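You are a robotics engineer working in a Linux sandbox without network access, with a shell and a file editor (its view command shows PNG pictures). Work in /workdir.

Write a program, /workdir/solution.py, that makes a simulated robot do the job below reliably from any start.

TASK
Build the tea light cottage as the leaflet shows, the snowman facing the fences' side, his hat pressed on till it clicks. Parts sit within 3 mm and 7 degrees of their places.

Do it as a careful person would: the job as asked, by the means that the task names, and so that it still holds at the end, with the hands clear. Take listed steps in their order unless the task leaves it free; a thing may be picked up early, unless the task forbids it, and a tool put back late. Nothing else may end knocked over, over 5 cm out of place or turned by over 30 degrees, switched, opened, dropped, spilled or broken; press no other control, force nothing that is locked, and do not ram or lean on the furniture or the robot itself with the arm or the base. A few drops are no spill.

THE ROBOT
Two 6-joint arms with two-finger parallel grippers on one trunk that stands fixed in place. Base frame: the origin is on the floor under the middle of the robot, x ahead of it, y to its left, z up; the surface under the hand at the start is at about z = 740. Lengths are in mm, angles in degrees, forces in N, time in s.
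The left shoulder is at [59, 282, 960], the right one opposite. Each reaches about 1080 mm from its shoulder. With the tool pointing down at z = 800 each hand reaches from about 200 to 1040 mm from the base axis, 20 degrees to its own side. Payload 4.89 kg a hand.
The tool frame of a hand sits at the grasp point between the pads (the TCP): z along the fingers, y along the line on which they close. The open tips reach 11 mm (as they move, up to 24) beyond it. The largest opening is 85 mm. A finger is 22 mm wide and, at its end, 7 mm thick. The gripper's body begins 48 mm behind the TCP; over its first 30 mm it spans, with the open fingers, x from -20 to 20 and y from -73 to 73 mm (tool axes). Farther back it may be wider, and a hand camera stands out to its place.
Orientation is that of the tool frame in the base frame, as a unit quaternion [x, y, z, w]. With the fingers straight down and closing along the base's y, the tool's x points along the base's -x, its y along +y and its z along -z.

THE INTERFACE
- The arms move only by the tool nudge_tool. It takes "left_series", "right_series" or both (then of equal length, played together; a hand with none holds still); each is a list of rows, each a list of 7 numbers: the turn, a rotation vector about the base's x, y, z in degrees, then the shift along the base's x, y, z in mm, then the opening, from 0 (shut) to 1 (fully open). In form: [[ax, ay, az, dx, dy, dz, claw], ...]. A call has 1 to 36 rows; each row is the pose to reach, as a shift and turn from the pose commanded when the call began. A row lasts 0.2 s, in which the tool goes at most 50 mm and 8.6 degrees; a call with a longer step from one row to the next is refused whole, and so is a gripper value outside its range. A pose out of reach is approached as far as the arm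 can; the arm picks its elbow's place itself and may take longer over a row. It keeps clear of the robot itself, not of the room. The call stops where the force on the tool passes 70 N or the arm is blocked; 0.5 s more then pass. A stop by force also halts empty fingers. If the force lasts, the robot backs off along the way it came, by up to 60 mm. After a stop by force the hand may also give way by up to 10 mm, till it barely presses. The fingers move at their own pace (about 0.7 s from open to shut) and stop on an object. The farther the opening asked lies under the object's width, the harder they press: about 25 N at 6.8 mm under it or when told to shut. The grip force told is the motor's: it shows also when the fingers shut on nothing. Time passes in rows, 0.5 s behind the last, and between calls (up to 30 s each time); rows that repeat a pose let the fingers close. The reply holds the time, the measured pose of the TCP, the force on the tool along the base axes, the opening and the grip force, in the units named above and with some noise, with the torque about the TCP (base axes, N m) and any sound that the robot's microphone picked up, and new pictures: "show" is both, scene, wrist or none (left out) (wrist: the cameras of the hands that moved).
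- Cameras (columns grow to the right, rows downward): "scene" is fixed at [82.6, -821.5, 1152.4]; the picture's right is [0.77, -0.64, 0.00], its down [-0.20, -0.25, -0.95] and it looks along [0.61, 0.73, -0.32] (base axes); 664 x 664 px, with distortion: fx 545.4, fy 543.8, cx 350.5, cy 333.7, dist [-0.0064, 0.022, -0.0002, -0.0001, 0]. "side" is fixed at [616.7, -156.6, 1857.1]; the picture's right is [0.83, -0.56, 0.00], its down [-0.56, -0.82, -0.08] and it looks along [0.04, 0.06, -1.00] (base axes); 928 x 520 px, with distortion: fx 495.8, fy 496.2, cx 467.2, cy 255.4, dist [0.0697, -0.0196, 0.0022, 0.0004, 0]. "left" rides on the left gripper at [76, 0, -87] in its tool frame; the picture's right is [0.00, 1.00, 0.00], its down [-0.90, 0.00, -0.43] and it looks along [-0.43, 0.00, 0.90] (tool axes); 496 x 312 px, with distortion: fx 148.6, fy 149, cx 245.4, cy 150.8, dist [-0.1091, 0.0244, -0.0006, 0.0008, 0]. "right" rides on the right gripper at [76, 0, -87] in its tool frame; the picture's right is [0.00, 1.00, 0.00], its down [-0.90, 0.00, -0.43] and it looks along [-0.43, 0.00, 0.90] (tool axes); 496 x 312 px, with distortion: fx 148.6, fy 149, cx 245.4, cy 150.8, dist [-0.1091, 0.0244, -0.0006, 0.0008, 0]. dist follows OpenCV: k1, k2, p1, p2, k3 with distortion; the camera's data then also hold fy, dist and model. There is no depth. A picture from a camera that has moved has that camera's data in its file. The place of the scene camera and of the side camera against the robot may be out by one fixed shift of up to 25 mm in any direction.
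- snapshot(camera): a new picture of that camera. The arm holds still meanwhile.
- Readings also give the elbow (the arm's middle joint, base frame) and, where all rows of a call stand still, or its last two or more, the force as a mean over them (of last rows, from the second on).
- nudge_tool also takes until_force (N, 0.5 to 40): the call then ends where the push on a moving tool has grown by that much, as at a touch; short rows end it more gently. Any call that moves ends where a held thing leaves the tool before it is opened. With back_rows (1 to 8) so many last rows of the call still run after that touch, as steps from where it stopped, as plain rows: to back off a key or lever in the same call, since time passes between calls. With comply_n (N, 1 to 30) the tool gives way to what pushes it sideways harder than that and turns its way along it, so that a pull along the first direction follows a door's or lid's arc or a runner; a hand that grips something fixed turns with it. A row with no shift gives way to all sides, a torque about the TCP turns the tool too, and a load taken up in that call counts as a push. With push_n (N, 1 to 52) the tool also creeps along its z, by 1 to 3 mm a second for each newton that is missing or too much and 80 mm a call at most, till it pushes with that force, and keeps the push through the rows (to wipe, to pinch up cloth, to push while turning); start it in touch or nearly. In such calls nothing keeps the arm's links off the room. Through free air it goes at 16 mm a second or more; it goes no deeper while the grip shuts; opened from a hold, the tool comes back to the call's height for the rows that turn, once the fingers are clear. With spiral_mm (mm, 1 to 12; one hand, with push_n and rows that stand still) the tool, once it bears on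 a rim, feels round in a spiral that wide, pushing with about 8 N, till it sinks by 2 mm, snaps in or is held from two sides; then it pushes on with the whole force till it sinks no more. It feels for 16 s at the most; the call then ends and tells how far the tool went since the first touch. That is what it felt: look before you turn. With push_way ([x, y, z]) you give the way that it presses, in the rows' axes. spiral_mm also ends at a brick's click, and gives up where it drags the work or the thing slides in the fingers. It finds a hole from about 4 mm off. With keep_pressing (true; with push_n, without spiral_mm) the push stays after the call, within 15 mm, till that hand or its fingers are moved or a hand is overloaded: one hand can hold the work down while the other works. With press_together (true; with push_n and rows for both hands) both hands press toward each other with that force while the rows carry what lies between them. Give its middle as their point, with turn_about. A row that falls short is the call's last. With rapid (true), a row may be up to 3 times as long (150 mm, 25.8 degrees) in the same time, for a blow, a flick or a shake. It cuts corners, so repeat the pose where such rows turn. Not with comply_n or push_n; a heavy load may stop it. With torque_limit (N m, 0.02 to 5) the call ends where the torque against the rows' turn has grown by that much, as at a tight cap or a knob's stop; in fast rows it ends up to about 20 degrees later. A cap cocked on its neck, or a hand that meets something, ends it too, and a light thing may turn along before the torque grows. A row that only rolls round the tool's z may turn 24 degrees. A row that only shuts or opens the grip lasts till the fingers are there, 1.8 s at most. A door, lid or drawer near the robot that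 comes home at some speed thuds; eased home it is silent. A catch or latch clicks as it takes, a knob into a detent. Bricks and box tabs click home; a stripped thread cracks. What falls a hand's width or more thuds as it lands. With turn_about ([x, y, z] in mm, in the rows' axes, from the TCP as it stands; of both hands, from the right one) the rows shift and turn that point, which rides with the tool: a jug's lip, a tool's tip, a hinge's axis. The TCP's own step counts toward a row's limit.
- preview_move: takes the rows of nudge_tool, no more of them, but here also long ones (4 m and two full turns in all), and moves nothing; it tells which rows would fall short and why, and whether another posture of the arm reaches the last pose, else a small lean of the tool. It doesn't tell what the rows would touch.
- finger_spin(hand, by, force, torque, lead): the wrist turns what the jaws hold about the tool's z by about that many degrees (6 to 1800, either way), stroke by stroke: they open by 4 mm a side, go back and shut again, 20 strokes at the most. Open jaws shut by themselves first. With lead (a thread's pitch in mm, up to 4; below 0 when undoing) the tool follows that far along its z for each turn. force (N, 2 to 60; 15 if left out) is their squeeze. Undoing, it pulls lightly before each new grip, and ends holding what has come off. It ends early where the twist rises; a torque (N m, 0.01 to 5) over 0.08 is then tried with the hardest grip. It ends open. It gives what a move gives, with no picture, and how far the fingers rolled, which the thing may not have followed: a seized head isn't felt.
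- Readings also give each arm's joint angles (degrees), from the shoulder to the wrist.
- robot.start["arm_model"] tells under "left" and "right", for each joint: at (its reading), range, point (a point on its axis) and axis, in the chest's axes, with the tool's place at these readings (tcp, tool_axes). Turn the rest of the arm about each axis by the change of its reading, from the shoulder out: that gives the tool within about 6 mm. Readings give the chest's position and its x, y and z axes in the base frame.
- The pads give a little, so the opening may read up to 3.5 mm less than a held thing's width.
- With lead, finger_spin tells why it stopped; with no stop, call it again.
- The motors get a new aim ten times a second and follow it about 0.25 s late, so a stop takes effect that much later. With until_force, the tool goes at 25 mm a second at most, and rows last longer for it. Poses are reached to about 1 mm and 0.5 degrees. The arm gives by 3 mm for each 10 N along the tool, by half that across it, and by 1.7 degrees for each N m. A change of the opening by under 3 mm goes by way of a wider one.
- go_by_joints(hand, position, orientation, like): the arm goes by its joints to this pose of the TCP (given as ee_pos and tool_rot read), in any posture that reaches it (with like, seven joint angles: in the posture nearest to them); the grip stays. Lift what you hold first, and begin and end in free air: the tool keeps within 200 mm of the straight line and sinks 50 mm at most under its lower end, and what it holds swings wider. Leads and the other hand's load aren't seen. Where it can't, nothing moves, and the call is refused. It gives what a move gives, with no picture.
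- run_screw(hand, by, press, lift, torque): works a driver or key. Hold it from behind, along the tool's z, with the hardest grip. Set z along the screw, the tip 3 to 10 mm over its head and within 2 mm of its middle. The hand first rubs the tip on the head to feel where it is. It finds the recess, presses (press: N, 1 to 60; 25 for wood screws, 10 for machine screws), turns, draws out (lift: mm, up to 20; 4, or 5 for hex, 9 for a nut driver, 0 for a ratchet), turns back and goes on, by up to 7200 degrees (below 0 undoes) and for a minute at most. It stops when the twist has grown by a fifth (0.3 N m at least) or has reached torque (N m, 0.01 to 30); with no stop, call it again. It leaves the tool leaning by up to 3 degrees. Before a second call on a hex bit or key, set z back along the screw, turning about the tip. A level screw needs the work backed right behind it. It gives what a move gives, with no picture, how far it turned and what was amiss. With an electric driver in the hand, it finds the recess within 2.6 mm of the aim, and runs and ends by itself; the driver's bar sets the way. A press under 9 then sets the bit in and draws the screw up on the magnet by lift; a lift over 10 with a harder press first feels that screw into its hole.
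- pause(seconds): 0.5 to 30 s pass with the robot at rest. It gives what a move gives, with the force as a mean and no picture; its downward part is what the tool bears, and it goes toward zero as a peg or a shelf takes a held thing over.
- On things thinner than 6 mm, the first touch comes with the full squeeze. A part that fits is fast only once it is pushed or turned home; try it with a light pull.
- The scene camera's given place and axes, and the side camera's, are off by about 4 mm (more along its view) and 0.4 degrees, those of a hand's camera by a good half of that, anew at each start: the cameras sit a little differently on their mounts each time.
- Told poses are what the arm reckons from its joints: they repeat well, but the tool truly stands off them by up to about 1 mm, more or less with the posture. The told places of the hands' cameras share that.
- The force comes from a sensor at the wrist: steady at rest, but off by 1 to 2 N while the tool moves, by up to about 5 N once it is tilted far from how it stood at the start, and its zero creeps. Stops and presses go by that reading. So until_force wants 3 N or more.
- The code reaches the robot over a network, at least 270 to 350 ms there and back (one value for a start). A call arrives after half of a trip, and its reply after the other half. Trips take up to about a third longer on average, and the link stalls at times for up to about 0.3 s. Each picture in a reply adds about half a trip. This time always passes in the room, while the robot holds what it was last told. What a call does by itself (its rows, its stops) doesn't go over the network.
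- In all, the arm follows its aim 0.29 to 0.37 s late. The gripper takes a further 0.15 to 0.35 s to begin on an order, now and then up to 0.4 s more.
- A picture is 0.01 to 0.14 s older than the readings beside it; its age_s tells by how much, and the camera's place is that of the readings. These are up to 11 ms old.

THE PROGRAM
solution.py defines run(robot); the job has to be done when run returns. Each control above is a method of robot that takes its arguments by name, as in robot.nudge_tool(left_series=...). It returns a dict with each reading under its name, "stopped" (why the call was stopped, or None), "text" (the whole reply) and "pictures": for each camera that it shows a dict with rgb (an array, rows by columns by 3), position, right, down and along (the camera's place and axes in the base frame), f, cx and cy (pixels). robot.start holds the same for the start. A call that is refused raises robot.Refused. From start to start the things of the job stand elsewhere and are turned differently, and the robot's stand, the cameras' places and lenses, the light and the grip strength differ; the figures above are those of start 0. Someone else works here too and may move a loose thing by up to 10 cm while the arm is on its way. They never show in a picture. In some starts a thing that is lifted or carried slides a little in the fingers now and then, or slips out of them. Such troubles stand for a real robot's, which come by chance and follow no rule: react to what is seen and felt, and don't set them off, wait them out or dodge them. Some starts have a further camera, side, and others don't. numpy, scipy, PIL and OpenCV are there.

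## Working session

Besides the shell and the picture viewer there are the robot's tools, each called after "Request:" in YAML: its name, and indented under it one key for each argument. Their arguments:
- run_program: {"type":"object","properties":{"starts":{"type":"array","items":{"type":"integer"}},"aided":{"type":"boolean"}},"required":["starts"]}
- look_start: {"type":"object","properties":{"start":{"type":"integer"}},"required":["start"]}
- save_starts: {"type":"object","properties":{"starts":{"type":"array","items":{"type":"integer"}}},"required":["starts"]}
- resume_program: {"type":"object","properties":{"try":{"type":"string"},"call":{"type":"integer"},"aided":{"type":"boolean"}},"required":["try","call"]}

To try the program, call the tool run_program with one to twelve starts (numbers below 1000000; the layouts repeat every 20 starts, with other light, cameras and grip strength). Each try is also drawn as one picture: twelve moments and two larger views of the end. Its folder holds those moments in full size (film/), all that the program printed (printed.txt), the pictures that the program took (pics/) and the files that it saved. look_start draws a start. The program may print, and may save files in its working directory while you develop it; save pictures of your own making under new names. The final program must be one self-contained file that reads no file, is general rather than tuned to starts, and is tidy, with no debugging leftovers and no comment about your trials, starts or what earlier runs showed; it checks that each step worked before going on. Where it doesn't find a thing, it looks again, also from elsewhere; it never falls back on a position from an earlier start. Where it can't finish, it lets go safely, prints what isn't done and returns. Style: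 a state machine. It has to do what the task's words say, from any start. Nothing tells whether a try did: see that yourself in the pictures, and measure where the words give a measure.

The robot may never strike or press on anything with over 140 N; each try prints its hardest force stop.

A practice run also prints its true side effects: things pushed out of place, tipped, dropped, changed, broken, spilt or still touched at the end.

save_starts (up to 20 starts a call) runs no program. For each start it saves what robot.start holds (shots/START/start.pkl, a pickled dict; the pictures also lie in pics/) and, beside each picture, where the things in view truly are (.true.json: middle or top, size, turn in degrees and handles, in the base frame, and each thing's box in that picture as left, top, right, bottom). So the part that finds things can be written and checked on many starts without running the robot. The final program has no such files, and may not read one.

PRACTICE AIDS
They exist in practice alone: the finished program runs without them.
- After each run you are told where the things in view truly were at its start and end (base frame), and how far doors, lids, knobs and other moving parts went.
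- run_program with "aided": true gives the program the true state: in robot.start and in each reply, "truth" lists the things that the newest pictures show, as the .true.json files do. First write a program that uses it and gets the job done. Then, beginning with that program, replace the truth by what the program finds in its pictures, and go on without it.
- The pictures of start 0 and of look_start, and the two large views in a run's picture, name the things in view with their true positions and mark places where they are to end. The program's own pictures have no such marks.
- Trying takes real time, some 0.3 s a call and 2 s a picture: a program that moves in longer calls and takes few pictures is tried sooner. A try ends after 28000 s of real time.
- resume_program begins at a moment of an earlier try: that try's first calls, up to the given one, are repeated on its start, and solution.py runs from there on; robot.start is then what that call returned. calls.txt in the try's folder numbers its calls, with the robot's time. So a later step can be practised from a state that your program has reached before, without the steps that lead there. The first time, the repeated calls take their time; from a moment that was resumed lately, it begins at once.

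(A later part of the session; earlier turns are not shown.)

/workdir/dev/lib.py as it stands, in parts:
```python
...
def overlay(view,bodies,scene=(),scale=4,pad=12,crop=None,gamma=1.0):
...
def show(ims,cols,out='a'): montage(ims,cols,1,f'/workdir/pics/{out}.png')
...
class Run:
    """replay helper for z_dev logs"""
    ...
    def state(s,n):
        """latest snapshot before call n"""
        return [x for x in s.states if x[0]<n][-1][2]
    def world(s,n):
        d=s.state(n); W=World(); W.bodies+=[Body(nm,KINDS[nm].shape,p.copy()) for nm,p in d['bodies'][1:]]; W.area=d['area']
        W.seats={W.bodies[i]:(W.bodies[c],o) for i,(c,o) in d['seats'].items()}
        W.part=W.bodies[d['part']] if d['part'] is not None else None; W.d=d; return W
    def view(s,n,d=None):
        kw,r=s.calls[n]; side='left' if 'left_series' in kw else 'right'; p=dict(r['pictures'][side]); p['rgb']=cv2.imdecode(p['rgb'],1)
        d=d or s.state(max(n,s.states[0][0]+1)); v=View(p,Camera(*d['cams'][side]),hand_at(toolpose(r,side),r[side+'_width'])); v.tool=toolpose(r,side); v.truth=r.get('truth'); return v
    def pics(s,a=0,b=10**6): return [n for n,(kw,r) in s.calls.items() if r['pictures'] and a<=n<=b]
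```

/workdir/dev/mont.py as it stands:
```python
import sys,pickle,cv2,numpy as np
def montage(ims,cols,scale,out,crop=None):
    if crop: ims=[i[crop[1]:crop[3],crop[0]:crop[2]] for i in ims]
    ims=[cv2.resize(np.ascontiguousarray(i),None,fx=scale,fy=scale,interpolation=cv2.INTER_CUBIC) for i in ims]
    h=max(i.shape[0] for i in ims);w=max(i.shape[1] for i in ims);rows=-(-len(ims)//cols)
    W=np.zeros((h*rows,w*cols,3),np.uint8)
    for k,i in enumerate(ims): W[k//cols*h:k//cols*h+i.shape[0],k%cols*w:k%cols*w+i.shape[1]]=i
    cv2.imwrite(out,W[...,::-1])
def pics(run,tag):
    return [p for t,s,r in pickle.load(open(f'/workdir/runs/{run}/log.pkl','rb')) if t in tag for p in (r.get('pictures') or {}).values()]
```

```bash
cd /workdir; cat src/f_plan.py src/g_world.py dev/z_dev.py dev/lib.py; cat dev/t19.py; cat mk.sh
```

```text
# ---------------------------------------------------------------------------------- planning

HOVER, POISE = 35.0, 6.0  # heights over its entry at which a held part is looked at
APPROACH, RELEASE = 12.0, 8.0  # how much wider than a part the fingers come and go
BACK_OFF = 45.0


@dataclass(eq=False)
class Place:
    """Where a part is to go: its pose on a carrier, and the height at which it enters there."""
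    carrier: Body
    offset: np.ndarray
    entry: float
    final: bool = False
    aside: np.ndarray = field(default_factory=lambda: np.zeros(3))  # the side it comes from

    @property
    def pose(self):
        return self.carrier.pose @ self.offset

    def above(self, height):
        """The part's pose at a height over its entry."""
        aside = self.carrier.pose[:3, :3] @ self.aside * (height > POISE)
        return pose(aside + (self.entry + height) * Z) @ self.pose


@dataclass(eq=False)
class Move:
    """How a part gets to a place: the arm, the tool's pose on the part and the width held."""
    part: Body
    place: Place
    arm: Arm
    grip: np.ndarray
    width: float
    cost: float


@functools.lru_cache(maxsize=None)
def grips(name):
    """All tool poses on a part, with the width and the cost of each."""
    options = [(pose(pinch.point) @ turn(Z, direction + flip) @ DOWN @ turn(Y, pitch)
                @ shift(z=depth - fingertip(pinch.width)), pinch.width, pinch.cost + 0.5 * rank)
               for pinch in KINDS[name].pinches
               for direction, flip, pitch, (rank, depth) in itertools.product(
                   pinch.headings, (0, 180), range(-180, 180, 15), enumerate(pinch.depths))]
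    return [np.array(values) for values in zip(*options)]


def slant(tools):
    return np.degrees(np.arccos(np.clip(-tools[..., 2, 2], -1, 1)))


def station_cost(arm, tool, width, spare, lifted, obstacles):
    """The cost of taking or leaving a part with the tool there; infinite if it can't be done."""
    path = [tool @ shift(z=-BACK_OFF * k / 2) for k in range(3)]
    if slant(tool) > 5:
        path += [shift(z=BACK_OFF * k / 2) @ tool for k in (1, 2)]
    postures = [arm.posture(step) for step in path + [lifted]]
    if not all(postures):
        return np.inf
    opening = min(width + spare, OPEN)
    room = arm.room(tool, width, obstacles, 6.0)
    for step in path + [lifted]:
        room = arm.room(step, opening, obstacles, room) if room >= 1 else room
    if room < 1:
        return np.inf
    stretch, roll = (max(abs(getattr(posture, name)) for posture in postures) for name in ('stretch', 'roll'))
    return 0.3 * (6 - room) + max(stretch - 760, 0) / 60 + max(roll - 135, 0) / 40


def plan_move(part, place, arms, obstacles, budget=12.0):
    """The cheapest way to bring a part to a place in one grip, or None."""
    kind = KINDS[part.name]
    frames, widths, costs = grips(part.name)
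    others = [body for body in obstacles if body is not part]
    turns = np.array([turn(Z, 360 * k / kind.symmetry) for k in range(kind.symmetry)])
    takes, leaves = part.pose @ frames, (place.pose @ turns)[:, None] @ frames
    base = costs + (slant(takes) / 30) ** 1.5 + (slant(leaves) / 30) ** 1.5
    base[(slant(takes) > 62) | (slant(leaves) > 62)] = np.inf
    spin = (3 - np.einsum('gij,tgij->tg', takes[:, :3, :3], leaves[..., :3, :3])) / 20
    base = np.array([base + spin + (3 - np.einsum('ij,gij->g', arm.aim[:3, :3], takes[:, :3, :3])) / 20
                     + (norm(part.middle - arm.shoulder) + norm(place.pose[:3, 3] - arm.shoulder)) / 1000
                     for arm in arms])
    known, best = {}, None

    def station(arm, tool, width, spare, lift):
        key = (arm.side, spare, *tool.round(1).ravel())
        if key not in known:
            known[key] = station_cost(arm, tool, width, spare, lift @ tool, others)
        return known[key]

    @functools.lru_cache(maxsize=None)
    def fits_round(g):
        return gap(hand_at(part.pose @ frames[g], widths[g] + APPROACH), [part], 1.0) >= 1

    for a, t, g in zip(*np.unravel_index(np.argsort(base, axis=None), base.shape)):
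        cost = base[a, t, g]
        if cost >= budget:
            break
        cost += station(arms[a], takes[g], widths[g], APPROACH, shift(z=BACK_OFF))
        if cost < budget and fits_round(g):
            cost += station(arms[a], leaves[t, g], widths[g], RELEASE, place.above(HOVER) @ inv(place.pose))
            if cost < budget:
                best = Move(part, replace(place, offset=place.offset @ turns[t]), arms[a],
                            frames[g], widths[g], cost)
                budget = cost
    return best


# ------------------------------------------------------------------------------------- world

FOUND, SURE = 0.2, 0.6  # shares of the error that a thing must explain
TRAYS = ('large tray', 'small tray')


def composite(kind, riders):
    """A carrier and the (name, offset) parts that stand in it, as one kind of thing."""
    return replace(kind, shape=Shape(kind.shape.source + [
        (apply(offset, corners), *colours)
        for name, offset in riders for corners, *colours in KINDS[name].shape.source]))


def stances(name, upright):
    """The poses in which a thing can rest, but for its position and heading."""
    rests = resting_poses(name)
    if not KINDS[name].pinches:
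        return shift(z=TABLE_Z) @ rests[:1]
    tops = TABLE_Z + np.array([0, TRAY] if upright else [0, TRAY, PLINTH])
    poses = [shift(z=top) @ rest for top in tops for rest in rests[:1 if upright else None]]
    if name in SOCKETS and (KINDS[name].slotted or not upright):
        poses += [shift(z=top - SOCKET) for top in tops[1:]]
    return np.array(poses)


def levelled(body, stance):
    """The body's pose, put into a stance with the least turn and with no shift of its middle."""
    upward = body.pose[:3, :3] @ stance[2, :3]
    righting = pose(axes=Rotation.align_vectors([Z], [upward])[0].as_matrix())
    result = about(body.middle, righting) @ body.pose
    result[2, 3] = stance[2, 3]
    return result


class World:
    """What is known of the table and of the things on it."""

    def __init__(self):
        self.table = Body('table', TABLE, shift(z=TABLE_Z))
        self.bodies, self.walls, self.area = [self.table], [], None
        self.seats = {}  # for a part that stands in the plinth or a tray: that, and its pose there

    def bound(self, views):
        """Finds the table top; the room's walls are taken to stand at its far and left edges."""
        self.area = table_area(views)
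        points = np.mgrid[200:1150:5, -900:900:5].reshape(2, -1).T
        far, left = points[within(self.area, points)].max(0)
        self.walls = [Body('wall', Shape([(box(x, y, (0, 1500)), 'table')]), pose())
                      for x, y in (((far + 20, far + 300), 1500), (1500, (left - 5, left + 300)))]

    def named(self, name):
        return [body for body in self.bodies if body.name == name]

    def without(self, *bodies):
        return [body for body in self.bodies if body not in bodies]

    def riders(self, carrier):
        return [part for part, (base, _) in self.seats.items() if base is carrier]

    def seat(self, part, carrier, offset):
        self.seats[part] = carrier, offset
        part.pose = carrier.pose @ offset

    def put(self, body, new_pose):
        body.pose = new_pose
        for part in self.riders(body):
            part.pose = new_pose @ self.seats[part][1]

    def forget(self, body):
        self.seats.pop(body, None)
        self.bodies = self.without(body)

    def discover(self, name, search, upright=True):
        """Searches for one more thing of a name, a tray with its parts; returns it or None."""
        kind = KINDS[name]
        riders = [rider for rider in SLOTS.get(name, ()) if KINDS[rider[0]].slotted]
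        found = search.best(composite(kind, riders), stances(name, upright), bool(kind.pinches))
        if found.share < (FOUND / 2 if name == 'leaflet' else FOUND):
            return None
        body = Body(name, kind.shape, found.body.pose)
        for part_name, offset in riders:
            self.seat(Body(part_name, KINDS[part_name].shape, None), body, offset)
        for new in [body, *self.riders(body)]:
            self.bodies.append(new)
            search.add(new)
        return body

    def track(self, carrier, views, reaches=(4, 2.5, 1.5)):
        """Fits a carrier with all that stands in it, after a search if it has been moved."""
        group = [carrier, *self.riders(carrier)]
        rest, stance, before = self.without(*group), stances(carrier.name, True), carrier.pose

        def fits_at(guess):
            self.put(carrier, levelled(carrier.at(guess), stance[0]))
            return fit(group, views, rest, (3, 3, 1, 0.15, 0.15, 2), reaches=reaches) > 0.5

        if fits_at(before):
            return True
        kind = composite(KINDS[carrier.name], [(part.name, self.seats[part][1]) for part in group[1:]])
        found = Search(views, rest, self.area).best(kind, stance, False)
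        if found.share > FOUND and fits_at(found.body.pose):
            return True
        self.put(carrier, before)
        return False

    def settle(self, part, views):
        """Fits a loose part; it rests flat unless the views clearly show it tilted."""
        rest = self.without(part)
        free = merit(part, views, rest, grid(10, 1)).body
        free.pose = likeliest_turn(free, views, rest)
        fit([free], views, rest, (4, 4, 4, 8, 8, 8), reaches=(5, 3, 2, 1.5))
        corners = part.shape.corners
        flat = part.at(min((levelled(free, stance) for stance in stances(part.name, False)),
                           key=lambda trial: norm(apply(trial, corners) - free.corners)))
        fit([flat], views, rest, (3, 3, 0.5, 0, 0, 6), reaches=(3, 2, 1.5))
        tilted, resting = merit(free, views, rest), merit(flat, views, rest)
        return tilted if tilted.share > resting.share + 0.04 else resting

    def locate(self, part, views):
        """Updates a part's pose from close views, also if it was moved. False if it isn't there."""
        if part in self.seats:
            self.track(self.seats[part][0], views)
        found = self.settle(part, views)
        if found.share < SURE:
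            x, y, _ = part.middle
            near = np.vstack([self.area, [(a, b, -a * x - b * y - 140) for a, b, _ in (X, -X, Y, -Y)]])
            other = Search(views, self.without(part), near).best(KINDS[part.name], stances(part.name, False), True)
            before, part.pose = part.pose, other.body.pose
            other, part.pose = self.settle(part, views), before
            found = other if other.share > found.share + 0.05 else found
        if norm(found.body.middle - part.middle) > 5:
            self.seats.pop(part, None)
        part.pose = found.body.pose
        return found.share > FOUND

    def stopovers(self, part):
        """Places where a part can be set down to be gripped anew: free slots, then the table."""
        rest = self.without(part, self.table)
        for tray in sum(map(self.named, TRAYS), []):
            for name, slot in SLOTS[tray.name]:
                vacant = gap(part.at(tray.pose @ slot), [body for body in rest if body is not tray]) > 3
                if SOCKETS[name] == SOCKETS.get(part.name) and vacant:
                    yield Place(tray, slot, SOCKET)
        points = np.array([(x, y, TABLE_Z + 10) for x in range(400, 760, 20) for y in range(-400, 300, 20)])
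        room = np.min([body.shape.distance(apply(inv(body.pose), points)) for body in rest], axis=0)
        x, y, _ = points[np.argmax(room.clip(0, 130) - norm(points - (520, 0, 0), axis=1) / 10)]
        for lying in resting_poses(part.name)[int(part.name in SOCKETS):]:
            for degrees in range(0, 360, 45):
                yield Place(self.table, spot(x, y, 0, degrees) @ lying, 0)


# ======== DEV ONLY ========
import pickle, time, traceback, os
np.set_printoptions(precision=1, suppress=True, linewidth=200)
LOG = []; OUT = open('dev.txt', 'w'); TRUTH = []
def say(*a): print(*a, file=OUT, flush=True)
class Spy:
    def __init__(s, robot): s.r = robot; s.start = robot.start; s.Refused = robot.Refused; s.n = 0
    def nudge_tool(s, **kw):
        t = time.time(); rep = s.r.nudge_tool(**kw); rep['wall'] = time.time() - t; s.n += 1; side = 'left' if 'left_series' in kw else 'right'
        if rep.get('truth'): TRUTH[:] = rep['truth']
        rec = {k: v for k, v in rep.items() if k != 'pictures'}
        rec['pictures'] = {n: dict(p, rgb=cv2.imencode('.png', np.asarray(p['rgb']))[1]) for n, p in (rep.get('pictures') or {}).items()}
        LOG.append(('call', s.n, kw, rec))
        extra = [l for l in rep['text'].split('\n') if l.strip() and not l.startswith(('left_', 'right_', 'chest', 'time', 'left joints', 'right joints', 'stopped in'))]
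        opts = {k: v for k, v in kw.items() if 'series' not in k and k != 'show'}
        if opts or rep['stopped'] or extra:
            say(f"    c{s.n} {list(opts.values())} z{rep[side+'_ee_pos'][2]} F{rep[side+'_contact_force']} w{rep[side+'_width']}", 'F-STOP' if 'as much as was asked' in (rep['stopped'] or '') else (rep['stopped'] or '')[:150], ' | '.join(extra)[:200])
        return rep
def terr(b):
    c = [t for t in TRUTH if b.name.split()[-1] in t['name'] and (b.name in t['name'] or 'gable' not in b.name)]
    if not c: return ''
    t = min(c, key=lambda t: norm(b.middle - t['centre'])); per = 360 / max(KINDS[b.name].symmetry, KINDS[b.name].lookalikes)
    return f"[err {b.middle - t['centre']} yaw {(heading(b.pose) - t['yaw'] + per / 2) % per - per / 2:.0f} tilt {lean(b.pose):.0f}/{t['tilt']}]"
def snapshot_state(B):
    w = B.world; idx = {b: i for i, b in enumerate(w.bodies)}
    return dict(bodies=[(b.name, b.pose.copy()) for b in w.bodies], seats={idx[p]: (idx[c], o) for p, (c, o) in w.seats.items() if p in idx}, built=[idx.get(p) for p in B.built],
                cams={a.side: (a.camera.mount, a.camera.white) for a in B.arms}, area=w.area, part=idx.get(B.move.part) if B.move else None,
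                grip=B.arm.grip if B.arm else None, side=B.arm.side if B.arm else None, goal=getattr(B, 'goal', None), offset=B.move.place.offset if B.move else None)
def wrap(cls, name, post):
    f = getattr(cls, name)
    def g(s, *a, **k):
        t = time.process_time(); r = f(s, *a, **k); post(s, r, time.process_time() - t, *a); return r
    setattr(cls, name, g)
def post_state(name):
    def post(B, r, dt, *a):
        n = B.arms[0].robot.n; LOG.append(('state', n, name, snapshot_state(B))); m = B.move; x = ''
        if name == 'survey': x = '\n'.join(f'   {b.name} {b.pose[:3,3]} {heading(b.pose):.0f} l{lean(b.pose):.0f} {terr(b)}' for b in B.world.bodies[1:] if b not in B.world.seats) + '\n' + str([np.r_[a.camera.mount[:3, 3], rotation_vector(a.camera.mount)] for a in B.arms])
        if name == 'choose' and m and r is State.LOOK: x = f'=== {len(B.built)} {m.part.name} {m.arm.side} cost {m.cost:.1f} final {m.place.final}'
        if name == 'look' and m: x = f'{m.part.pose[:3,3]} l{lean(m.part.pose):.0f} {terr(m.part)} slant {slant(m.part.pose @ m.grip):.0f} w{m.width}'
        if name == 'pick': x = f'w {B.arm.width}'
        if name in ('seat', 'press') and B.arm.load: x = f'height {B.height():.1f} side {(inv(B.goal) @ B.arm.load.pose)[:2,3]}'
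        if name == 'recover': x = str(a[0])
        if name not in ('carry', 'align') or r.name not in ('ALIGN', 'SEAT'): say(f'c{n} {name}->{r.name} {dt:.0f}s', x)
    return post
for _n in [s.name.lower() for s in State if s is not State.FINISH] + ['recover']: wrap(Builder, _n, post_state(_n))
_sl = Builder.sight_load
def sight_load(B, view):
    p = B.arm.load; before = p.pose; r = _sl(B, view); T = B.arm.tool
    d = T[:3, :3].T @ (p.pose - before)[:3, 3]; rv = T[:3, :3].T @ rotation_vector(p.pose @ inv(before))
    say(f'    load foot{d} rot{rv} q{LASTFIT[0]:.2f} {terr(p)}'); return r
Builder.sight_load = sight_load
_tr = World.track
def track(W, c, views, *a, **k):
    before = c.pose; r = _tr(W, c, views, *a, **k)
    (not r or norm((c.pose - before)[:3,3]) > 0.9 or LASTFIT[0] < 0.62) and say(f'    track {c.name} {r} d{(c.pose - before)[:3,3]} {heading(c.pose @ inv(before)):.1f} q{LASTFIT[0]:.2f}'); return r
World.track = track
LASTFIT = [0]; _fit = fit
def fit(*a, **k):
    LASTFIT[0] = _fit(*a, **k); return LASTFIT[0]
wrap(World, 'settle', lambda W, r, dt, *a: say(f'    settle {r.body.name} sh{r.share:.2f} {r.body.pose[:3,3]} {heading(r.body.pose):.0f} l{lean(r.body.pose):.0f}'))
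wrap(Search, 'best', lambda S, r, dt, *a: say(f'    best {r.body.name} sh{r.share:.2f} g{r.gain:.0f} {r.body.pose[:3,3]} l{lean(r.body.pose):.0f} {dt:.0f}s'))
_mp = misplacement
def misplacement(part, place):
    r = _mp(part, place); e = inv(place) @ part.pose
    say(f'    placed {part.name} d{r[0]:.1f} a{r[1]:.1f} {e[:3,3]} {rotation_vector(e)} q{LASTFIT[0]:.2f}'); return r
def run(robot):
    t0 = time.time(); LOG.append(('start', 0, None, {k: v for k, v in robot.start.items() if k != 'pictures'}))
    try: Builder(Spy(robot)).run()
    except Exception: say(traceback.format_exc()); print(traceback.format_exc()[-600:])
    finally: say(f'real {time.time() - t0:.0f}s cpu {time.process_time():.0f}s'); pickle.dump(LOG, open('log.pkl', 'wb'))
import glob,pickle,sys,time,re
import numpy as np
np.set_printoptions(precision=2,suppress=True,linewidth=170)
for f in sorted(glob.glob('/workdir/src/*.py')): exec(compile(open(f).read(),f,'exec'))
from mont import montage
def loadlog(run): return pickle.load(open(f'/workdir/runs/{run}/log.pkl','rb'))
def toolpose(rep,side): return pose(rep[side+'_ee_pos'],Rotation.from_quat(rep[side+'_tool_rot']).as_matrix())
def logviews(L,tags,cams=None):
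    cams=cams or {s:Camera() for s in ('left','right','scene')}; V=[]; last={}
    for t,s,r in L:
        last.update(r); last['pictures']=r.get('pictures'); r=last
        if t in tags:
            for n,p in (r.get('pictures') or {}).items():
                if n in cams:
                    v=View(p,cams[n],Body('hand',hand_shape(int(round(min(r[s+'_width'],85)))),toolpose(r,s))); v.side=n; v.tag=t; V.append(v)
    return V
def overlay(view,bodies,scene=(),scale=4,pad=12,crop=None,gamma=1.0):
    O=Outline(bodies,view,[b for b in scene if b not in bodies]); px=view.project(O.points)
    if crop is None:
        if not len(px): return np.zeros((10,10,3),'uint8')
        lo=np.maximum(px.min(0)-pad,0).astype(int); hi=np.minimum(px.max(0)+pad,view.size).astype(int)
    else: lo,hi=np.array(crop[:2]),np.array(crop[2:])
    im=view.rgb[lo[1]:hi[1],lo[0]:hi[0]]
    if scale>20: scale=scale/max(im.shape[:2])
    im=cv2.resize(np.ascontiguousarray(((im/255.)**gamma*255).astype('uint8')),None,fx=scale,fy=scale,interpolation=cv2.INTER_CUBIC)
    for p in px: cv2.circle(im,tuple(((p-lo+.5)*scale*16-8).round().astype(int)),14,(0,255,255),-1,cv2.LINE_AA,4)
    return im
def show(ims,cols,out='a'): montage(ims,cols,1,f'/workdir/pics/{out}.png')
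SH={'plinth':plinth_pieces(),'post':post_pieces(),'side wall':wall_pieces(),'door':gable_pieces(1),'window':gable_pieces(0),'fence':fence_pieces(),'fir':fir_pieces(),'roof':roof_pieces(),'chimney':chimney_pieces(),'light':light_pieces(),'snowman':snowman_pieces(),'hat':hat_pieces(),'leaflet':leaflet_pieces(),'table':[(box(1500,1500,(-30,0)),'table')]}
SH={k:Shape(v) for k,v in SH.items()}
def truthbodies(T):
    out=[]
    for t in T:
        k=[n for n in list(SH)[:10] if n in t['name']]
        if not k: continue
        k=k[0]; S=SH[k]; P=shift(*t['centre'])@turn(Z,t['yaw'])@pose(-S.middle)
        if k=='plinth': P[2,3]=740+PLINTH
        out.append(Body(k,S,P)); out[-1].t=t
    return out
def calibrated(s):
    L=loadlog(f'007_start{s}'); B=truthbodies(L[0][2]['truth']); V=logviews(L,['calib','survey'])
    for side in ('left','right'):
        W=[v for v in V if v.side==side]
        W[0].camera.white=table_white([v for v in W if v.tag=='survey'])
        fit(B[:1],W,[],(10,10,0,0,0,5),mount_spread=(3,3,8,.5,.5,.5),reaches=(6,4,2.5,1.5,1.5))
    return B,V
def ortho(V,P):
    ims=[]
    for v in V:
        px=v.project(P); ok=v.holds(px,3)&(px[...,1]<175)&(abs(px[...,0]-245)<200)
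        im=sample(v.image,px); im[~ok]=np.nan; ims.append(im)
    import warnings; warnings.simplefilter('ignore')
    return np.nan_to_num(np.nanmedian(ims,0))

TAB=Body('table',TABLE,shift(600,0,740))

def drawn(view,bodies,scene,scale=1.25): return overlay(view,bodies,scene,scale=scale,crop=(0,0,496,250))
def errs(found,T):
    out=[]
    for t in T:
        c=[b for b in found if b.name.split()[-1] in t['name'] and (b.name in t['name'] or 'gable' not in b.name)]
        if not c: out.append(t['name'][-8:]+' MISSING'); continue
        b=min(c,key=lambda b:norm(b.middle-t['centre'])); d=b.middle-t['centre']; per=360/KINDS[b.name].symmetry
        a=(heading(b.pose)-t['yaw']+per/2)%per-per/2 if per>20 else 0
        if norm(d)>4 or abs(a)>4 or abs(lean(b.pose)-t['tilt'])>4: out.append(f"{b.name} {d.round(1)} yaw{a:.0f} lean{lean(b.pose):.0f}/{t['tilt']}")
    return out
def cached(s,tags=('survey',)):
    bodies,cams=pickle.load(open(f'/workdir/cache/big{s}.pkl','rb')); L=loadlog(f'007_start{s}')
    return [TAB]+[Body(n,KINDS[n].shape,p) for n,p in bodies],logviews(L,tags,{k:Camera(*c) for k,c in cams.items()}),L[0][2]['truth']
class Run:
    """replay helper for z_dev logs"""
    def __init__(s,name):
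        s.L=loadlog(name); s.calls={n:(kw,r) for t,n,kw,r in s.L if t=='call'}; s.states=[(n,k,d) for t,n,k,d in s.L if t=='state']; s.start=s.L[0][3]
    def state(s,n):
        """latest snapshot before call n"""
        return [x for x in s.states if x[0]<n][-1][2]
    def world(s,n):
        d=s.state(n); W=World(); W.bodies+=[Body(nm,KINDS[nm].shape,p.copy()) for nm,p in d['bodies'][1:]]; W.area=d['area']
        W.seats={W.bodies[i]:(W.bodies[c],o) for i,(c,o) in d['seats'].items()}
        W.part=W.bodies[d['part']] if d['part'] is not None else None; W.d=d; return W
    def view(s,n,d=None):
        kw,r=s.calls[n]; side='left' if 'left_series' in kw else 'right'; p=dict(r['pictures'][side]); p['rgb']=cv2.imdecode(p['rgb'],1)
        d=d or s.state(max(n,s.states[0][0]+1)); v=View(p,Camera(*d['cams'][side]),hand_at(toolpose(r,side),r[side+'_width'])); v.tool=toolpose(r,side); v.truth=r.get('truth'); return v
    def pics(s,a=0,b=10**6): return [n for n,(kw,r) in s.calls.items() if r['pictures'] and a<=n<=b]
from lib import *
ims=[]
for name in ('008_start0','008_start4'):
    R=Run(name); d=R.state(29)
    for n in (23,29,30):
        v=R.view(n); W=R.world(max(n,24)); p=W.part
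        if n>28: p.pose=v.tool@inv(d['grip'])
        ims.append(overlay(v,[p],W.bodies,scale=4,crop=(180,100,320,240)))
    ims.append(cv2.resize(v.rgb[100:240,180:320],None,fx=4,fy=4,interpolation=cv2.INTER_CUBIC))
show(ims,4)
#!/bin/bash
cd /workdir
if [ "$1" = final ]; then cat src/*.py > solution.py; else cat src/*.py dev/z_dev.py > solution.py; fi
python3 -c "import ast;ast.parse(open('/workdir/solution.py').read())" && wc -l solution.py
```

```bash
cd /workdir; cat src/d_search.py; cat > dev/t20.py <<'E'
from lib import *
R=Run('009_start4')
w=[(n,r['wall'],len(list(kw.values())[0]),bool(r['pictures']),r['time']) for n,(kw,r) in R.calls.items()]
A=np.array([[1,b,c] for n,a,b,c,t in w],float); ts=np.diff([0]+[x[4] for x in w]); y=np.array([x[1] for x in w])
A=np.c_[A,ts]
print(np.linalg.lstsq(A,y,rcond=None)[0], y.sum(), A.sum(0))
print(R.calls[112][1]['text'])
print([t for t in R.calls[109][1]['truth']])
E
cd dev; export OMP_NUM_THREADS=1 OPENBLAS_NUM_THREADS=1; python3 t20.py
```

```text
# ------------------------------------------------------------------------------------ search

def hue(colours):
    return np.diff(colours, axis=-1) / (colours.sum(-1, keepdims=True) + 0.2)


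def table_white(views):
    """The table's colour in a camera; where it is overexposed, the dark hand tells the level."""
    colours = np.vstack([view.rgb[:150:3, 100:-100:3].reshape(-1, 3) for view in views]).astype(float)
    bright = colours.mean(1) > 0.7 * np.percentile(colours.mean(1), 80)
    white = np.median(colours[bright & (np.ptp(colours, axis=1) < 0.22 * colours.max(1))], axis=0)
    hand = np.median([view.rgb[-25:, 230:270] for view in views])
    return np.maximum(white, 5 * hand) if white.max() > 250 else white


def table_area(views):
    """The outline of the light table top, as the half planes that bound it."""
    x, y = np.mgrid[200:1150:10, -900:900:10]
    points = np.dstack([x, y, np.full(x.shape, TABLE_Z)])
    votes = np.zeros(x.shape)
    for view in views:
        pixels = view.project(points)
        colours = sample(view.image, pixels)
        plain = (norm(hue(colours), axis=2) < 0.02) & (colours.mean(2) > 0.7)
        votes += np.where(plain, 1, -1) * (view.holds(pixels) & (pixels[..., 1] < view.size[1] / 2))
    _, labels = cv2.connectedComponents(cv2.erode((votes > 0).astype('u1'), np.ones((3, 3))))
    sizes = np.bincount(labels.ravel()) * (np.arange(labels.max() + 1) > 0)
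    return ConvexHull(points[(sizes > 0.2 * sizes.max())[labels], :2]).equations - (0, 0, 10)


def within(area, points):
    return (points[..., :2] @ area[:, :2].T + area[:, 2] < 0).all(-1)


class Evidence:
    """For each pixel of a view, how well each colour explains what the known things don't."""

    def __init__(self, view, scene, area):
        self.view, self.maps, self.likeness = view, {}, {}
        self.rays = pixel_rays(view.lens, *view.size).reshape(-1, 3) @ view.pose[:3, :3].T
        self.nearness, self.expected = np.zeros(len(self.rays)), np.zeros(self.rays.shape)
        ranges = (TABLE_Z - view.eye[2]) / np.minimum(self.rays[:, 2], -1e-3)
        self.on_table = within(area, view.eye + self.rays * ranges[:, None])
        self.plain = np.zeros(len(self.rays), bool)
        self.hues, self.brightness = hue(view.image), view.image.mean(2)
        self.usable = self.explained = None
        self.add([view.hand, *scene])

    def grid(self, values):
        return values.reshape(*self.view.size[::-1], *values.shape[1:]).astype('f4')

    def add(self, bodies):
        nearness, _, classes, colours = trace(bodies, self.view.eye, self.rays)
        covered = nearness > self.nearness
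        if covered.any():
            self.nearness[covered], self.expected[covered] = nearness[covered], colours[covered]
            self.plain[covered] = PLAIN[classes[covered]]
            self.maps, self.explained = {}, None

    def explain(self):
        expected = self.view.exposed(cv2.GaussianBlur(self.grid(self.expected), (0, 0), 1.0))
        hues, brightness = hue(expected).astype('f4'), expected.mean(2).astype('f4')
        ratio = (self.brightness + 0.1) / (brightness + 0.1)
        shade = cv2.medianBlur((100 * ratio.clip(0.6, 1.2)).astype('u1'), 41) / np.float32(100)
        hue_slack, slack = (cv2.morphologyEx(values, cv2.MORPH_GRADIENT, np.ones((3, 3)))
                            for values in (hues, np.log(brightness + 0.1)))
        error = (((self.hues - hues) / (0.011 + 0.7 * hue_slack + 0.1 * np.abs(hues))) ** 2).sum(2)
        error += (np.log(ratio / shade) / (0.08 + 0.7 * slack)) ** 2
        self.explained = np.exp(-error / 2)
        self.usable = cv2.erode(self.grid(self.plain & self.on_table), np.ones((5, 5)))

    def of(self, colour):
        if colour not in self.likeness:
            albedo = ALBEDO[colour]
            shade = (self.brightness / albedo.mean()).clip(0.4, 1.3)
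            nearest = self.view.exposed(shade[..., None] * albedo).astype('f4')
            slack = 0.008 + 0.3 * norm(hue(albedo)) + 0.004 / (self.brightness[..., None] + 0.05)
            error = (((self.hues - hue(nearest)) / slack) ** 2).sum(2)
            error += ((self.brightness - nearest.mean(2)) / 0.08) ** 2
            self.likeness[colour] = np.exp(-error / 2).astype('f4')
        if self.explained is None:
            self.explain()
        if colour not in self.maps:
            like, explained = self.likeness[colour], self.explained
            self.maps[colour] = self.usable * ((1 - explained) * (1.2 * like - 0.2)
                                               + explained * (0.85 * like - 1))
        return self.maps[colour]

    def support(self, shape, poses, count):
        """The evidence for each pose, summed over so many points of the shape's skin."""
        points, faces, areas = (values[:count] for values in shape.skin)
        totals = np.zeros(len(poses))
        local = (inv(self.view.pose) @ poses).astype('f4')
        middles = local[:, :3, :3] @ shape.middle + local[:, :3, 3]
        seen = np.flatnonzero(self.view.holds(self.view.project_local(*middles.T), -shape.radius / 2))
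        if len(seen):
            axes, origins = local[seen, :3, :3], local[seen, :3, 3:]
            spots = axes @ points.T.astype('f4') + origins
            facing = -(spots * (axes @ shape.normals[faces].T.astype('f4'))).sum(1)
            ranges = np.sqrt((spots ** 2).sum(1))
            pixels = self.view.project_local(*spots.transpose(1, 0, 2))
            column, row = (pixels.clip(0, self.view.size - 1) + 0.5).astype('i4').transpose(2, 0, 1)
            index = row * self.view.size[0] + column
            weights = np.maximum(facing, 0) / ranges ** 3 * self.view.holds(pixels)
            weights *= self.nearness[index] * (ranges - 4) < 1
            for colour in np.unique(shape.colours[faces]):
                own = shape.colours[faces] == colour
                totals[seen] += (self.of(colour).ravel()[index[:, own]] * weights[:, own]) @ areas[own]
        return totals * self.view.lens[0] ** 2 * len(shape.skin[0]) / len(points)


@functools.lru_cache(maxsize=None)
def resting_poses(name):
    """The ways a part can rest on a level surface at z = 0, upright first."""
    shape = KINDS[name].shape
    hull = ConvexHull(shape.corners)
    centre = np.average(shape.skin[0], 0, shape.skin[2])
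    poses = [shift(z=-shape.corners[:, 2].min())]
    for plane, triangle in zip(hull.equations, shape.corners[hull.simplices]):
        weights = np.linalg.solve(np.r_[np.c_[triangle.T, plane[:3]], [[1, 1, 1, 0]]], np.r_[centre, 1])
        if weights[:3].min() > -0.02 and all(other[2, :3] @ plane[:3] > -0.97 for other in poses):
            axes = Rotation.align_vectors([-Z], [plane[:3]])[0].as_matrix()
            poses.append(pose((0, 0, -plane[3]), axes))
    return np.array(poses)


class Search:
    """Finds things in a set of views, given what is known of the scene."""

    def __init__(self, views, scene, area):
        self.views, self.scene, self.area = views, list(scene), area
        self.evidence = [Evidence(view, scene, area) for view in views]
        self.random = np.random.default_rng(len(scene))

    def add(self, body):
        self.scene.append(body)
        for evidence in self.evidence:
            evidence.add([body])

    def support(self, shape, poses, count):
        total = sum(evidence.support(shape, poses, count) for evidence in self.evidence)
        return np.where(within(self.area, poses[:, :3, 3]), total, -1e9)

    def proposals(self, kind, stances, count):
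        """Poses that put a point of the skin behind a pixel that speaks for its colour."""
        points, faces, _ = kind.shape.skin
        colours, batches = kind.shape.colours[faces], []
        for colour in np.unique(colours):
            own = points[colours == colour]
            odds = np.array([cv2.blur(evidence.of(colour), (3, 3))[::2, ::2]
                             for evidence in self.evidence]).clip(0).astype(float) ** 2 + 1e-9
            size = int(count * (len(own) / len(points) + 1 / len(set(colours))) / 2)
            which, row, column = np.unravel_index(
                self.random.choice(odds.size, size, p=odds.ravel() / odds.sum()), odds.shape)
            poses = stances[self.random.integers(len(stances), size=size)]
            turns = np.outer(self.random.uniform(-kind.swivel, kind.swivel, size), Z)
            poses[:, :3, :3] = Rotation.from_rotvec(turns, degrees=True).as_matrix() @ poses[:, :3, :3]
            spots = (poses[:, :3, :3] @ self.random.choice(own, size)[..., None])[..., 0] + poses[:, :3, 3]
            for k, view in enumerate(self.views):
                rays = view.rays(2.0 * np.c_[column, row][which == k])
                ranges = (spots[which == k, 2] - view.eye[2]) / np.minimum(rays[:, 2], -1e-3)
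                poses[which == k, :3, 3] += view.eye + rays * ranges[:, None] - spots[which == k]
            batches.append(poses)
        return np.concatenate(batches)

    def climb(self, shape, poses, tilting):
        """Improves each pose by random steps that grow shorter."""
        reach = 3 + shape.radius / 8
        spread = np.array([reach, reach, 3 * tilting, 10 * tilting, 10 * tilting, 14])
        for scale in (1, 0.8, 0.6, 0.45, 0.3, 0.2, 0.12):
            steps = self.random.normal(size=(len(poses), 20, 6)) * spread * scale
            steps[:, 0] = 0
            trials = np.repeat(poses, 20, axis=0)
            middles = trials[:, :3, :3] @ shape.middle + trials[:, :3, 3] + steps.reshape(-1, 6)[:, :3]
            trials[:, :3, :3] = (Rotation.from_rotvec(steps.reshape(-1, 6)[:, 3:], degrees=True).as_matrix()
                                 @ trials[:, :3, :3])
            trials[:, :3, 3] = middles - trials[:, :3, :3] @ shape.middle
            scores = self.support(shape, trials, 300).reshape(-1, 20)
            poses = trials[np.arange(len(poses)) * 20 + scores.argmax(1)]
        return poses, scores.max(1)

    def possible(self, shape, poses):
        """Those of the poses in which the shape is not sunk into a known thing."""
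        points = shape.skin[0][:40] @ poses[:, :3, :3].transpose(0, 2, 1) + poses[:, None, :3, 3]
        sunk = np.zeros(points.shape[:2], bool)
        for body in self.scene:
            near = norm(points - body.middle, axis=2) < body.shape.radius
            sunk[near] |= body.shape.distance(apply(inv(body.pose), points[near])) < -2
        return poses[sunk.mean(1) <= max(0.15, sunk.mean(1).min())]

    def best(self, kind, stances, tilting):
        """The merit of that body of this kind which explains the views best."""
        shape = kind.shape
        poses = self.proposals(kind, stances, 6000)
        poses = self.possible(shape, poses[np.argsort(-self.support(shape, poses, 60))[:800]])
        poses = distinct(shape, poses, self.support(shape, poses, 300), 24, 2)
        poses, scores = self.climb(shape, poses, False)
        count = 14 if shape.radius < 70 else 4
        trials = [(placed, False) for placed in distinct(shape, poses, scores, count, 2)]
        if tilting:
            poses, scores = self.climb(shape, distinct(shape, poses, scores, 8, 3), True)
            trials += [(placed, True) for placed in distinct(shape, poses, scores, 4, 2)]
        slid = []
        for placed, free in trials:
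            body = Body(kind.name, shape, placed)
            slid.append((merit(body, best_views(body, self.views, 3), self.scene, grid(18, 1.5)), free))
        results = []
        for found, free in sorted(slid, key=lambda trial: -trial[0].share)[:4]:
            body, views = found.body, best_views(found.body, self.views, 4)
            fit([body], views, self.scene, (4, 4, 4 * free, 8 * free, 8 * free, 8), reaches=(4, 3, 2))
            results.append((merit(body, views, self.scene).share - 0.03 * free, body))
        body = max(results, key=lambda result: result[0])[1]
        views = best_views(body, self.views, 4)
        body.pose = likeliest_turn(body, views, self.scene)
        return merit(body, views, self.scene)


def distinct(shape, poses, scores, count, per_place):
    """The best poses, but only a few of them from any one place."""
    middles = poses[:, :3, :3] @ shape.middle + poses[:, :3, 3]
    chosen = []
    for k in np.argsort(-scores):
        if len(chosen) < count and (norm(middles[chosen] - middles[k], axis=1) < 20).sum() < per_place:
            chosen.append(k)
    return poses[chosen]


def best_views(body, views, count):
    """The views that show the most of a body."""
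    points = apply(body.pose, body.shape.skin[0][:60])

    def shown(view):
        rays = points - view.eye
        free = trace([view.hand], view.eye, unit(rays))[0] * norm(rays, axis=1) < 1
        return (free & view.holds(view.project(points))).mean() / norm(body.middle - view.eye)

    return sorted(views, key=shown, reverse=True)[:count]



def likeliest_turn(body, views, scene):
    """The body's pose, turned to that one of its nearly equal aspects which the views show."""
    scene = [other for other in scene if other is not body]
    count = KINDS[body.name].lookalikes
    trials = [body.at(body.pose @ turn(Z, 360 * k / count)) for k in range(count)]
    if count > 1:
        trials.sort(key=lambda trial: -merit(trial, views, scene).gain)
    return trials[0].pose
[ 1.42  0.28 -0.51  0.56] 778.5536439418793 [ 142.  1265.    53.   451.1]
time: 370.3
left_ee_pos: [727.1, -29.7, 901.4]
left_tool_rot: [0.687, 0.727, -0.005, 0.008]
left_contact_force: [0.2, 0.3, 2.0]
left_torque: [-0.02, -0.11, 0.01]
left_width: 6.1
left_gripper_force: 41.5
left_joint angles: [24.1, 47.4, 0.0, 58.3, 106.2, 89.2, -62.7]
left_elbow: [341.9, 286.0, 1247.8]
right_ee_pos: [430.2, -399.9, 1049.9]
right_tool_rot: [0.001, 1.0, 0.0, 0.0]
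right_contact_force: [0.6, 0.0, -1.1]
right_torque: [0.01, 0.07, -0.02]
right_width: 84.7
right_gripper_force: 0.1
right_joint angles: [-18.1, -19.3, 0.0, 119.4, 100.2, 90.0, -17.9]
right_elbow: [-70.9, -369.7, 1360.9]
left joints allow a turn about the tool's z of: [110.0, -230.0]
chest position: [0.0, -0.1, 960.1]
chest axes: [[1.0, 0.0, 0.0], [0.0, 1.0, 0.0], [0.0, 0.0, 1.0]]
stopped in row 21 (left hand): the force on the tool changed by as much as was asked; the commanded pose now lies on the row's line, as far along as the tool got
[{'name': 'cottage plinth', 'centre': [665.0, -32.0, 752.0], 'size': [268.0, 170.0, 25.0], 'yaw': -88.0, 'tilt': 0, 'foot_top_z': [740.0, 765.0]}, {'name': 'battery tea light', 'centre': [687.0, -32.0, 777.0], 'size': [38.0, 38.0, 34.0], 'yaw': -9.0, 'tilt': 0, 'foot_top_z': [760.0, 794.0]}, {'name': 'grooved corner post', 'centre': [645.0, 12.0, 792.0], 'size': [20.0, 20.0, 86.0], 'yaw': -88.0, 'tilt': 0, 'foot_top_z': [749.0, 835.0]}, {'name': 'grooved corner post', 'centre': [649.0, -78.0, 792.0], 'size': [20.0, 20.0, 86.0], 'yaw': 2.0, 'tilt': 0, 'foot_top_z': [749.0, 835.0]}, {'name': 'grooved corner post', 'centre': [729.0, -75.0, 792.0], 'size': [20.0, 20.0, 86.0], 'yaw': 93.0, 'tilt': 0, 'foot_top_z': [749.0, 835.0]}, {'name': 'grooved corner post', 'centre': [725.0, 15.0, 792.0], 'size': [20.0, 20.0, 86.0], 'yaw': -178.0, 'tilt': 0, 'foot_top_z': [749.0, 835.0]}, {'name': 'door gable', 'centre': [696.0, 211.0, 807.0], 'size': [78.0, 6.0, 122.0], 'yaw': -84.0, 'tilt': 0, 'foot_top_z': [746.0, 868.0]}, {'name': 'window gable', 'centre': [740.0, -34.0, 905.0], 'size': [78.0, 6.0, 122.0], 'yaw': -87.0, 'tilt': 6, 'foot_top_z': [840.0, 970.0]}, {'name': 'cottage side wall', 'centre': [622.0, 203.0, 785.0], 'size': [68.0, 6.0, 78.0],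 'yaw': -84.0, 'tilt': 0, 'foot_top_z': [746.0, 824.0]}, {'name': 'standing fir', 'centre': [717.0, -254.0, 796.0], 'size': [52.0, 8.0, 101.0], 'yaw': -91.0, 'tilt': 0, 'foot_top_z': [746.0, 847.0]}, {'name': 'picket fence', 'centre': [597.0, -252.0, 768.0], 'size': [66.0, 6.0, 45.0], 'yaw': -91.0, 'tilt': 0, 'foot_top_z': [746.0, 791.0]}, {'name': 'cottage side wall', 'centre': [609.0, 322.0, 785.0], 'size': [68.0, 6.0, 78.0], 'yaw': -84.0, 'tilt': 0, 'foot_top_z': [746.0, 824.0]}, {'name': 'standing fir', 'centre': [657.0, -253.0, 796.0], 'size': [52.0, 8.0, 101.0], 'yaw': -91.0, 'tilt': 0, 'foot_top_z': [746.0, 847.0]}, {'name': 'picket fence', 'centre': [542.0, -251.0, 768.0], 'size': [66.0, 6.0, 45.0], 'yaw': -91.0, 'tilt': 0, 'foot_top_z': [746.0, 791.0]}, {'name': 'gingham roof', 'centre': [633.0, -487.0, 791.0], 'size': [144.0, 124.0, 87.0], 'yaw': -136.0, 'tilt': 7, 'foot_top_z': [740.0, 843.0]}, {'name': 'red chimney', 'centre': [397.0, -221.0, 754.0], 'size': [24.0, 24.0, 29.0], 'yaw': 43.0, 'tilt': 0, 'foot_top_z': [740.0, 769.0]}]
```

```bash
cd /workdir/dev; export OMP_NUM_THREADS=1 OPENBLAS_NUM_THREADS=1; cat > t21.py <<'E'
from lib import *
R=Run('009_start4'); print(R.pics(100,116))
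ims=[]
for n in (102,103):
    v=R.view(n); W=R.world(104); p=W.part
    ims.append(overlay(v,[p],W.bodies,scale=3,crop=(130,20,370,260)))
    print(n,[t for t in v.truth if 'window' in t['name']])
    ims.append(cv2.resize(v.rgb[20:260,130:370],None,fx=3,fy=3,interpolation=cv2.INTER_CUBIC))
d=R.state(109)
for n in (109,110):
    v=R.view(n); W=R.world(109); p=W.part; p.pose=v.tool@inv(d['grip'])
    print(n,v.tool[:3,3],p.middle,[t for t in v.truth if 'window' in t['name']])
    ims.append(overlay(v,[p],W.bodies,scale=3,crop=(130,70,370,310)))
show(ims,3)
E
python3 t21.py
```

```text
[101, 102, 103, 109, 110, 115]
102 [{'name': 'window gable', 'centre': [684.0, 330.0, 807.0], 'size': [78.0, 6.0, 122.0], 'yaw': -84.0, 'tilt': 0, 'foot_top_z': [746.0, 868.0]}]
103 [{'name': 'window gable', 'centre': [684.0, 330.0, 807.0], 'size': [78.0, 6.0, 122.0], 'yaw': -84.0, 'tilt': 0, 'foot_top_z': [746.0, 868.0]}]
109 [739.7 -29.6 984.4] [739.49 -29.96 930.78] [{'name': 'window gable', 'centre': [740.0, -34.0, 905.0], 'size': [78.0, 6.0, 122.0], 'yaw': -87.0, 'tilt': 6, 'foot_top_z': [840.0, 970.0]}]
110 [726.3 -30.  955.8] [726.47 -29.97 902.18] [{'name': 'window gable', 'centre': [731.0, -37.0, 876.0], 'size': [78.0, 6.0, 122.0], 'yaw': -87.0, 'tilt': 5, 'foot_top_z': [813.0, 939.0]}]
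```

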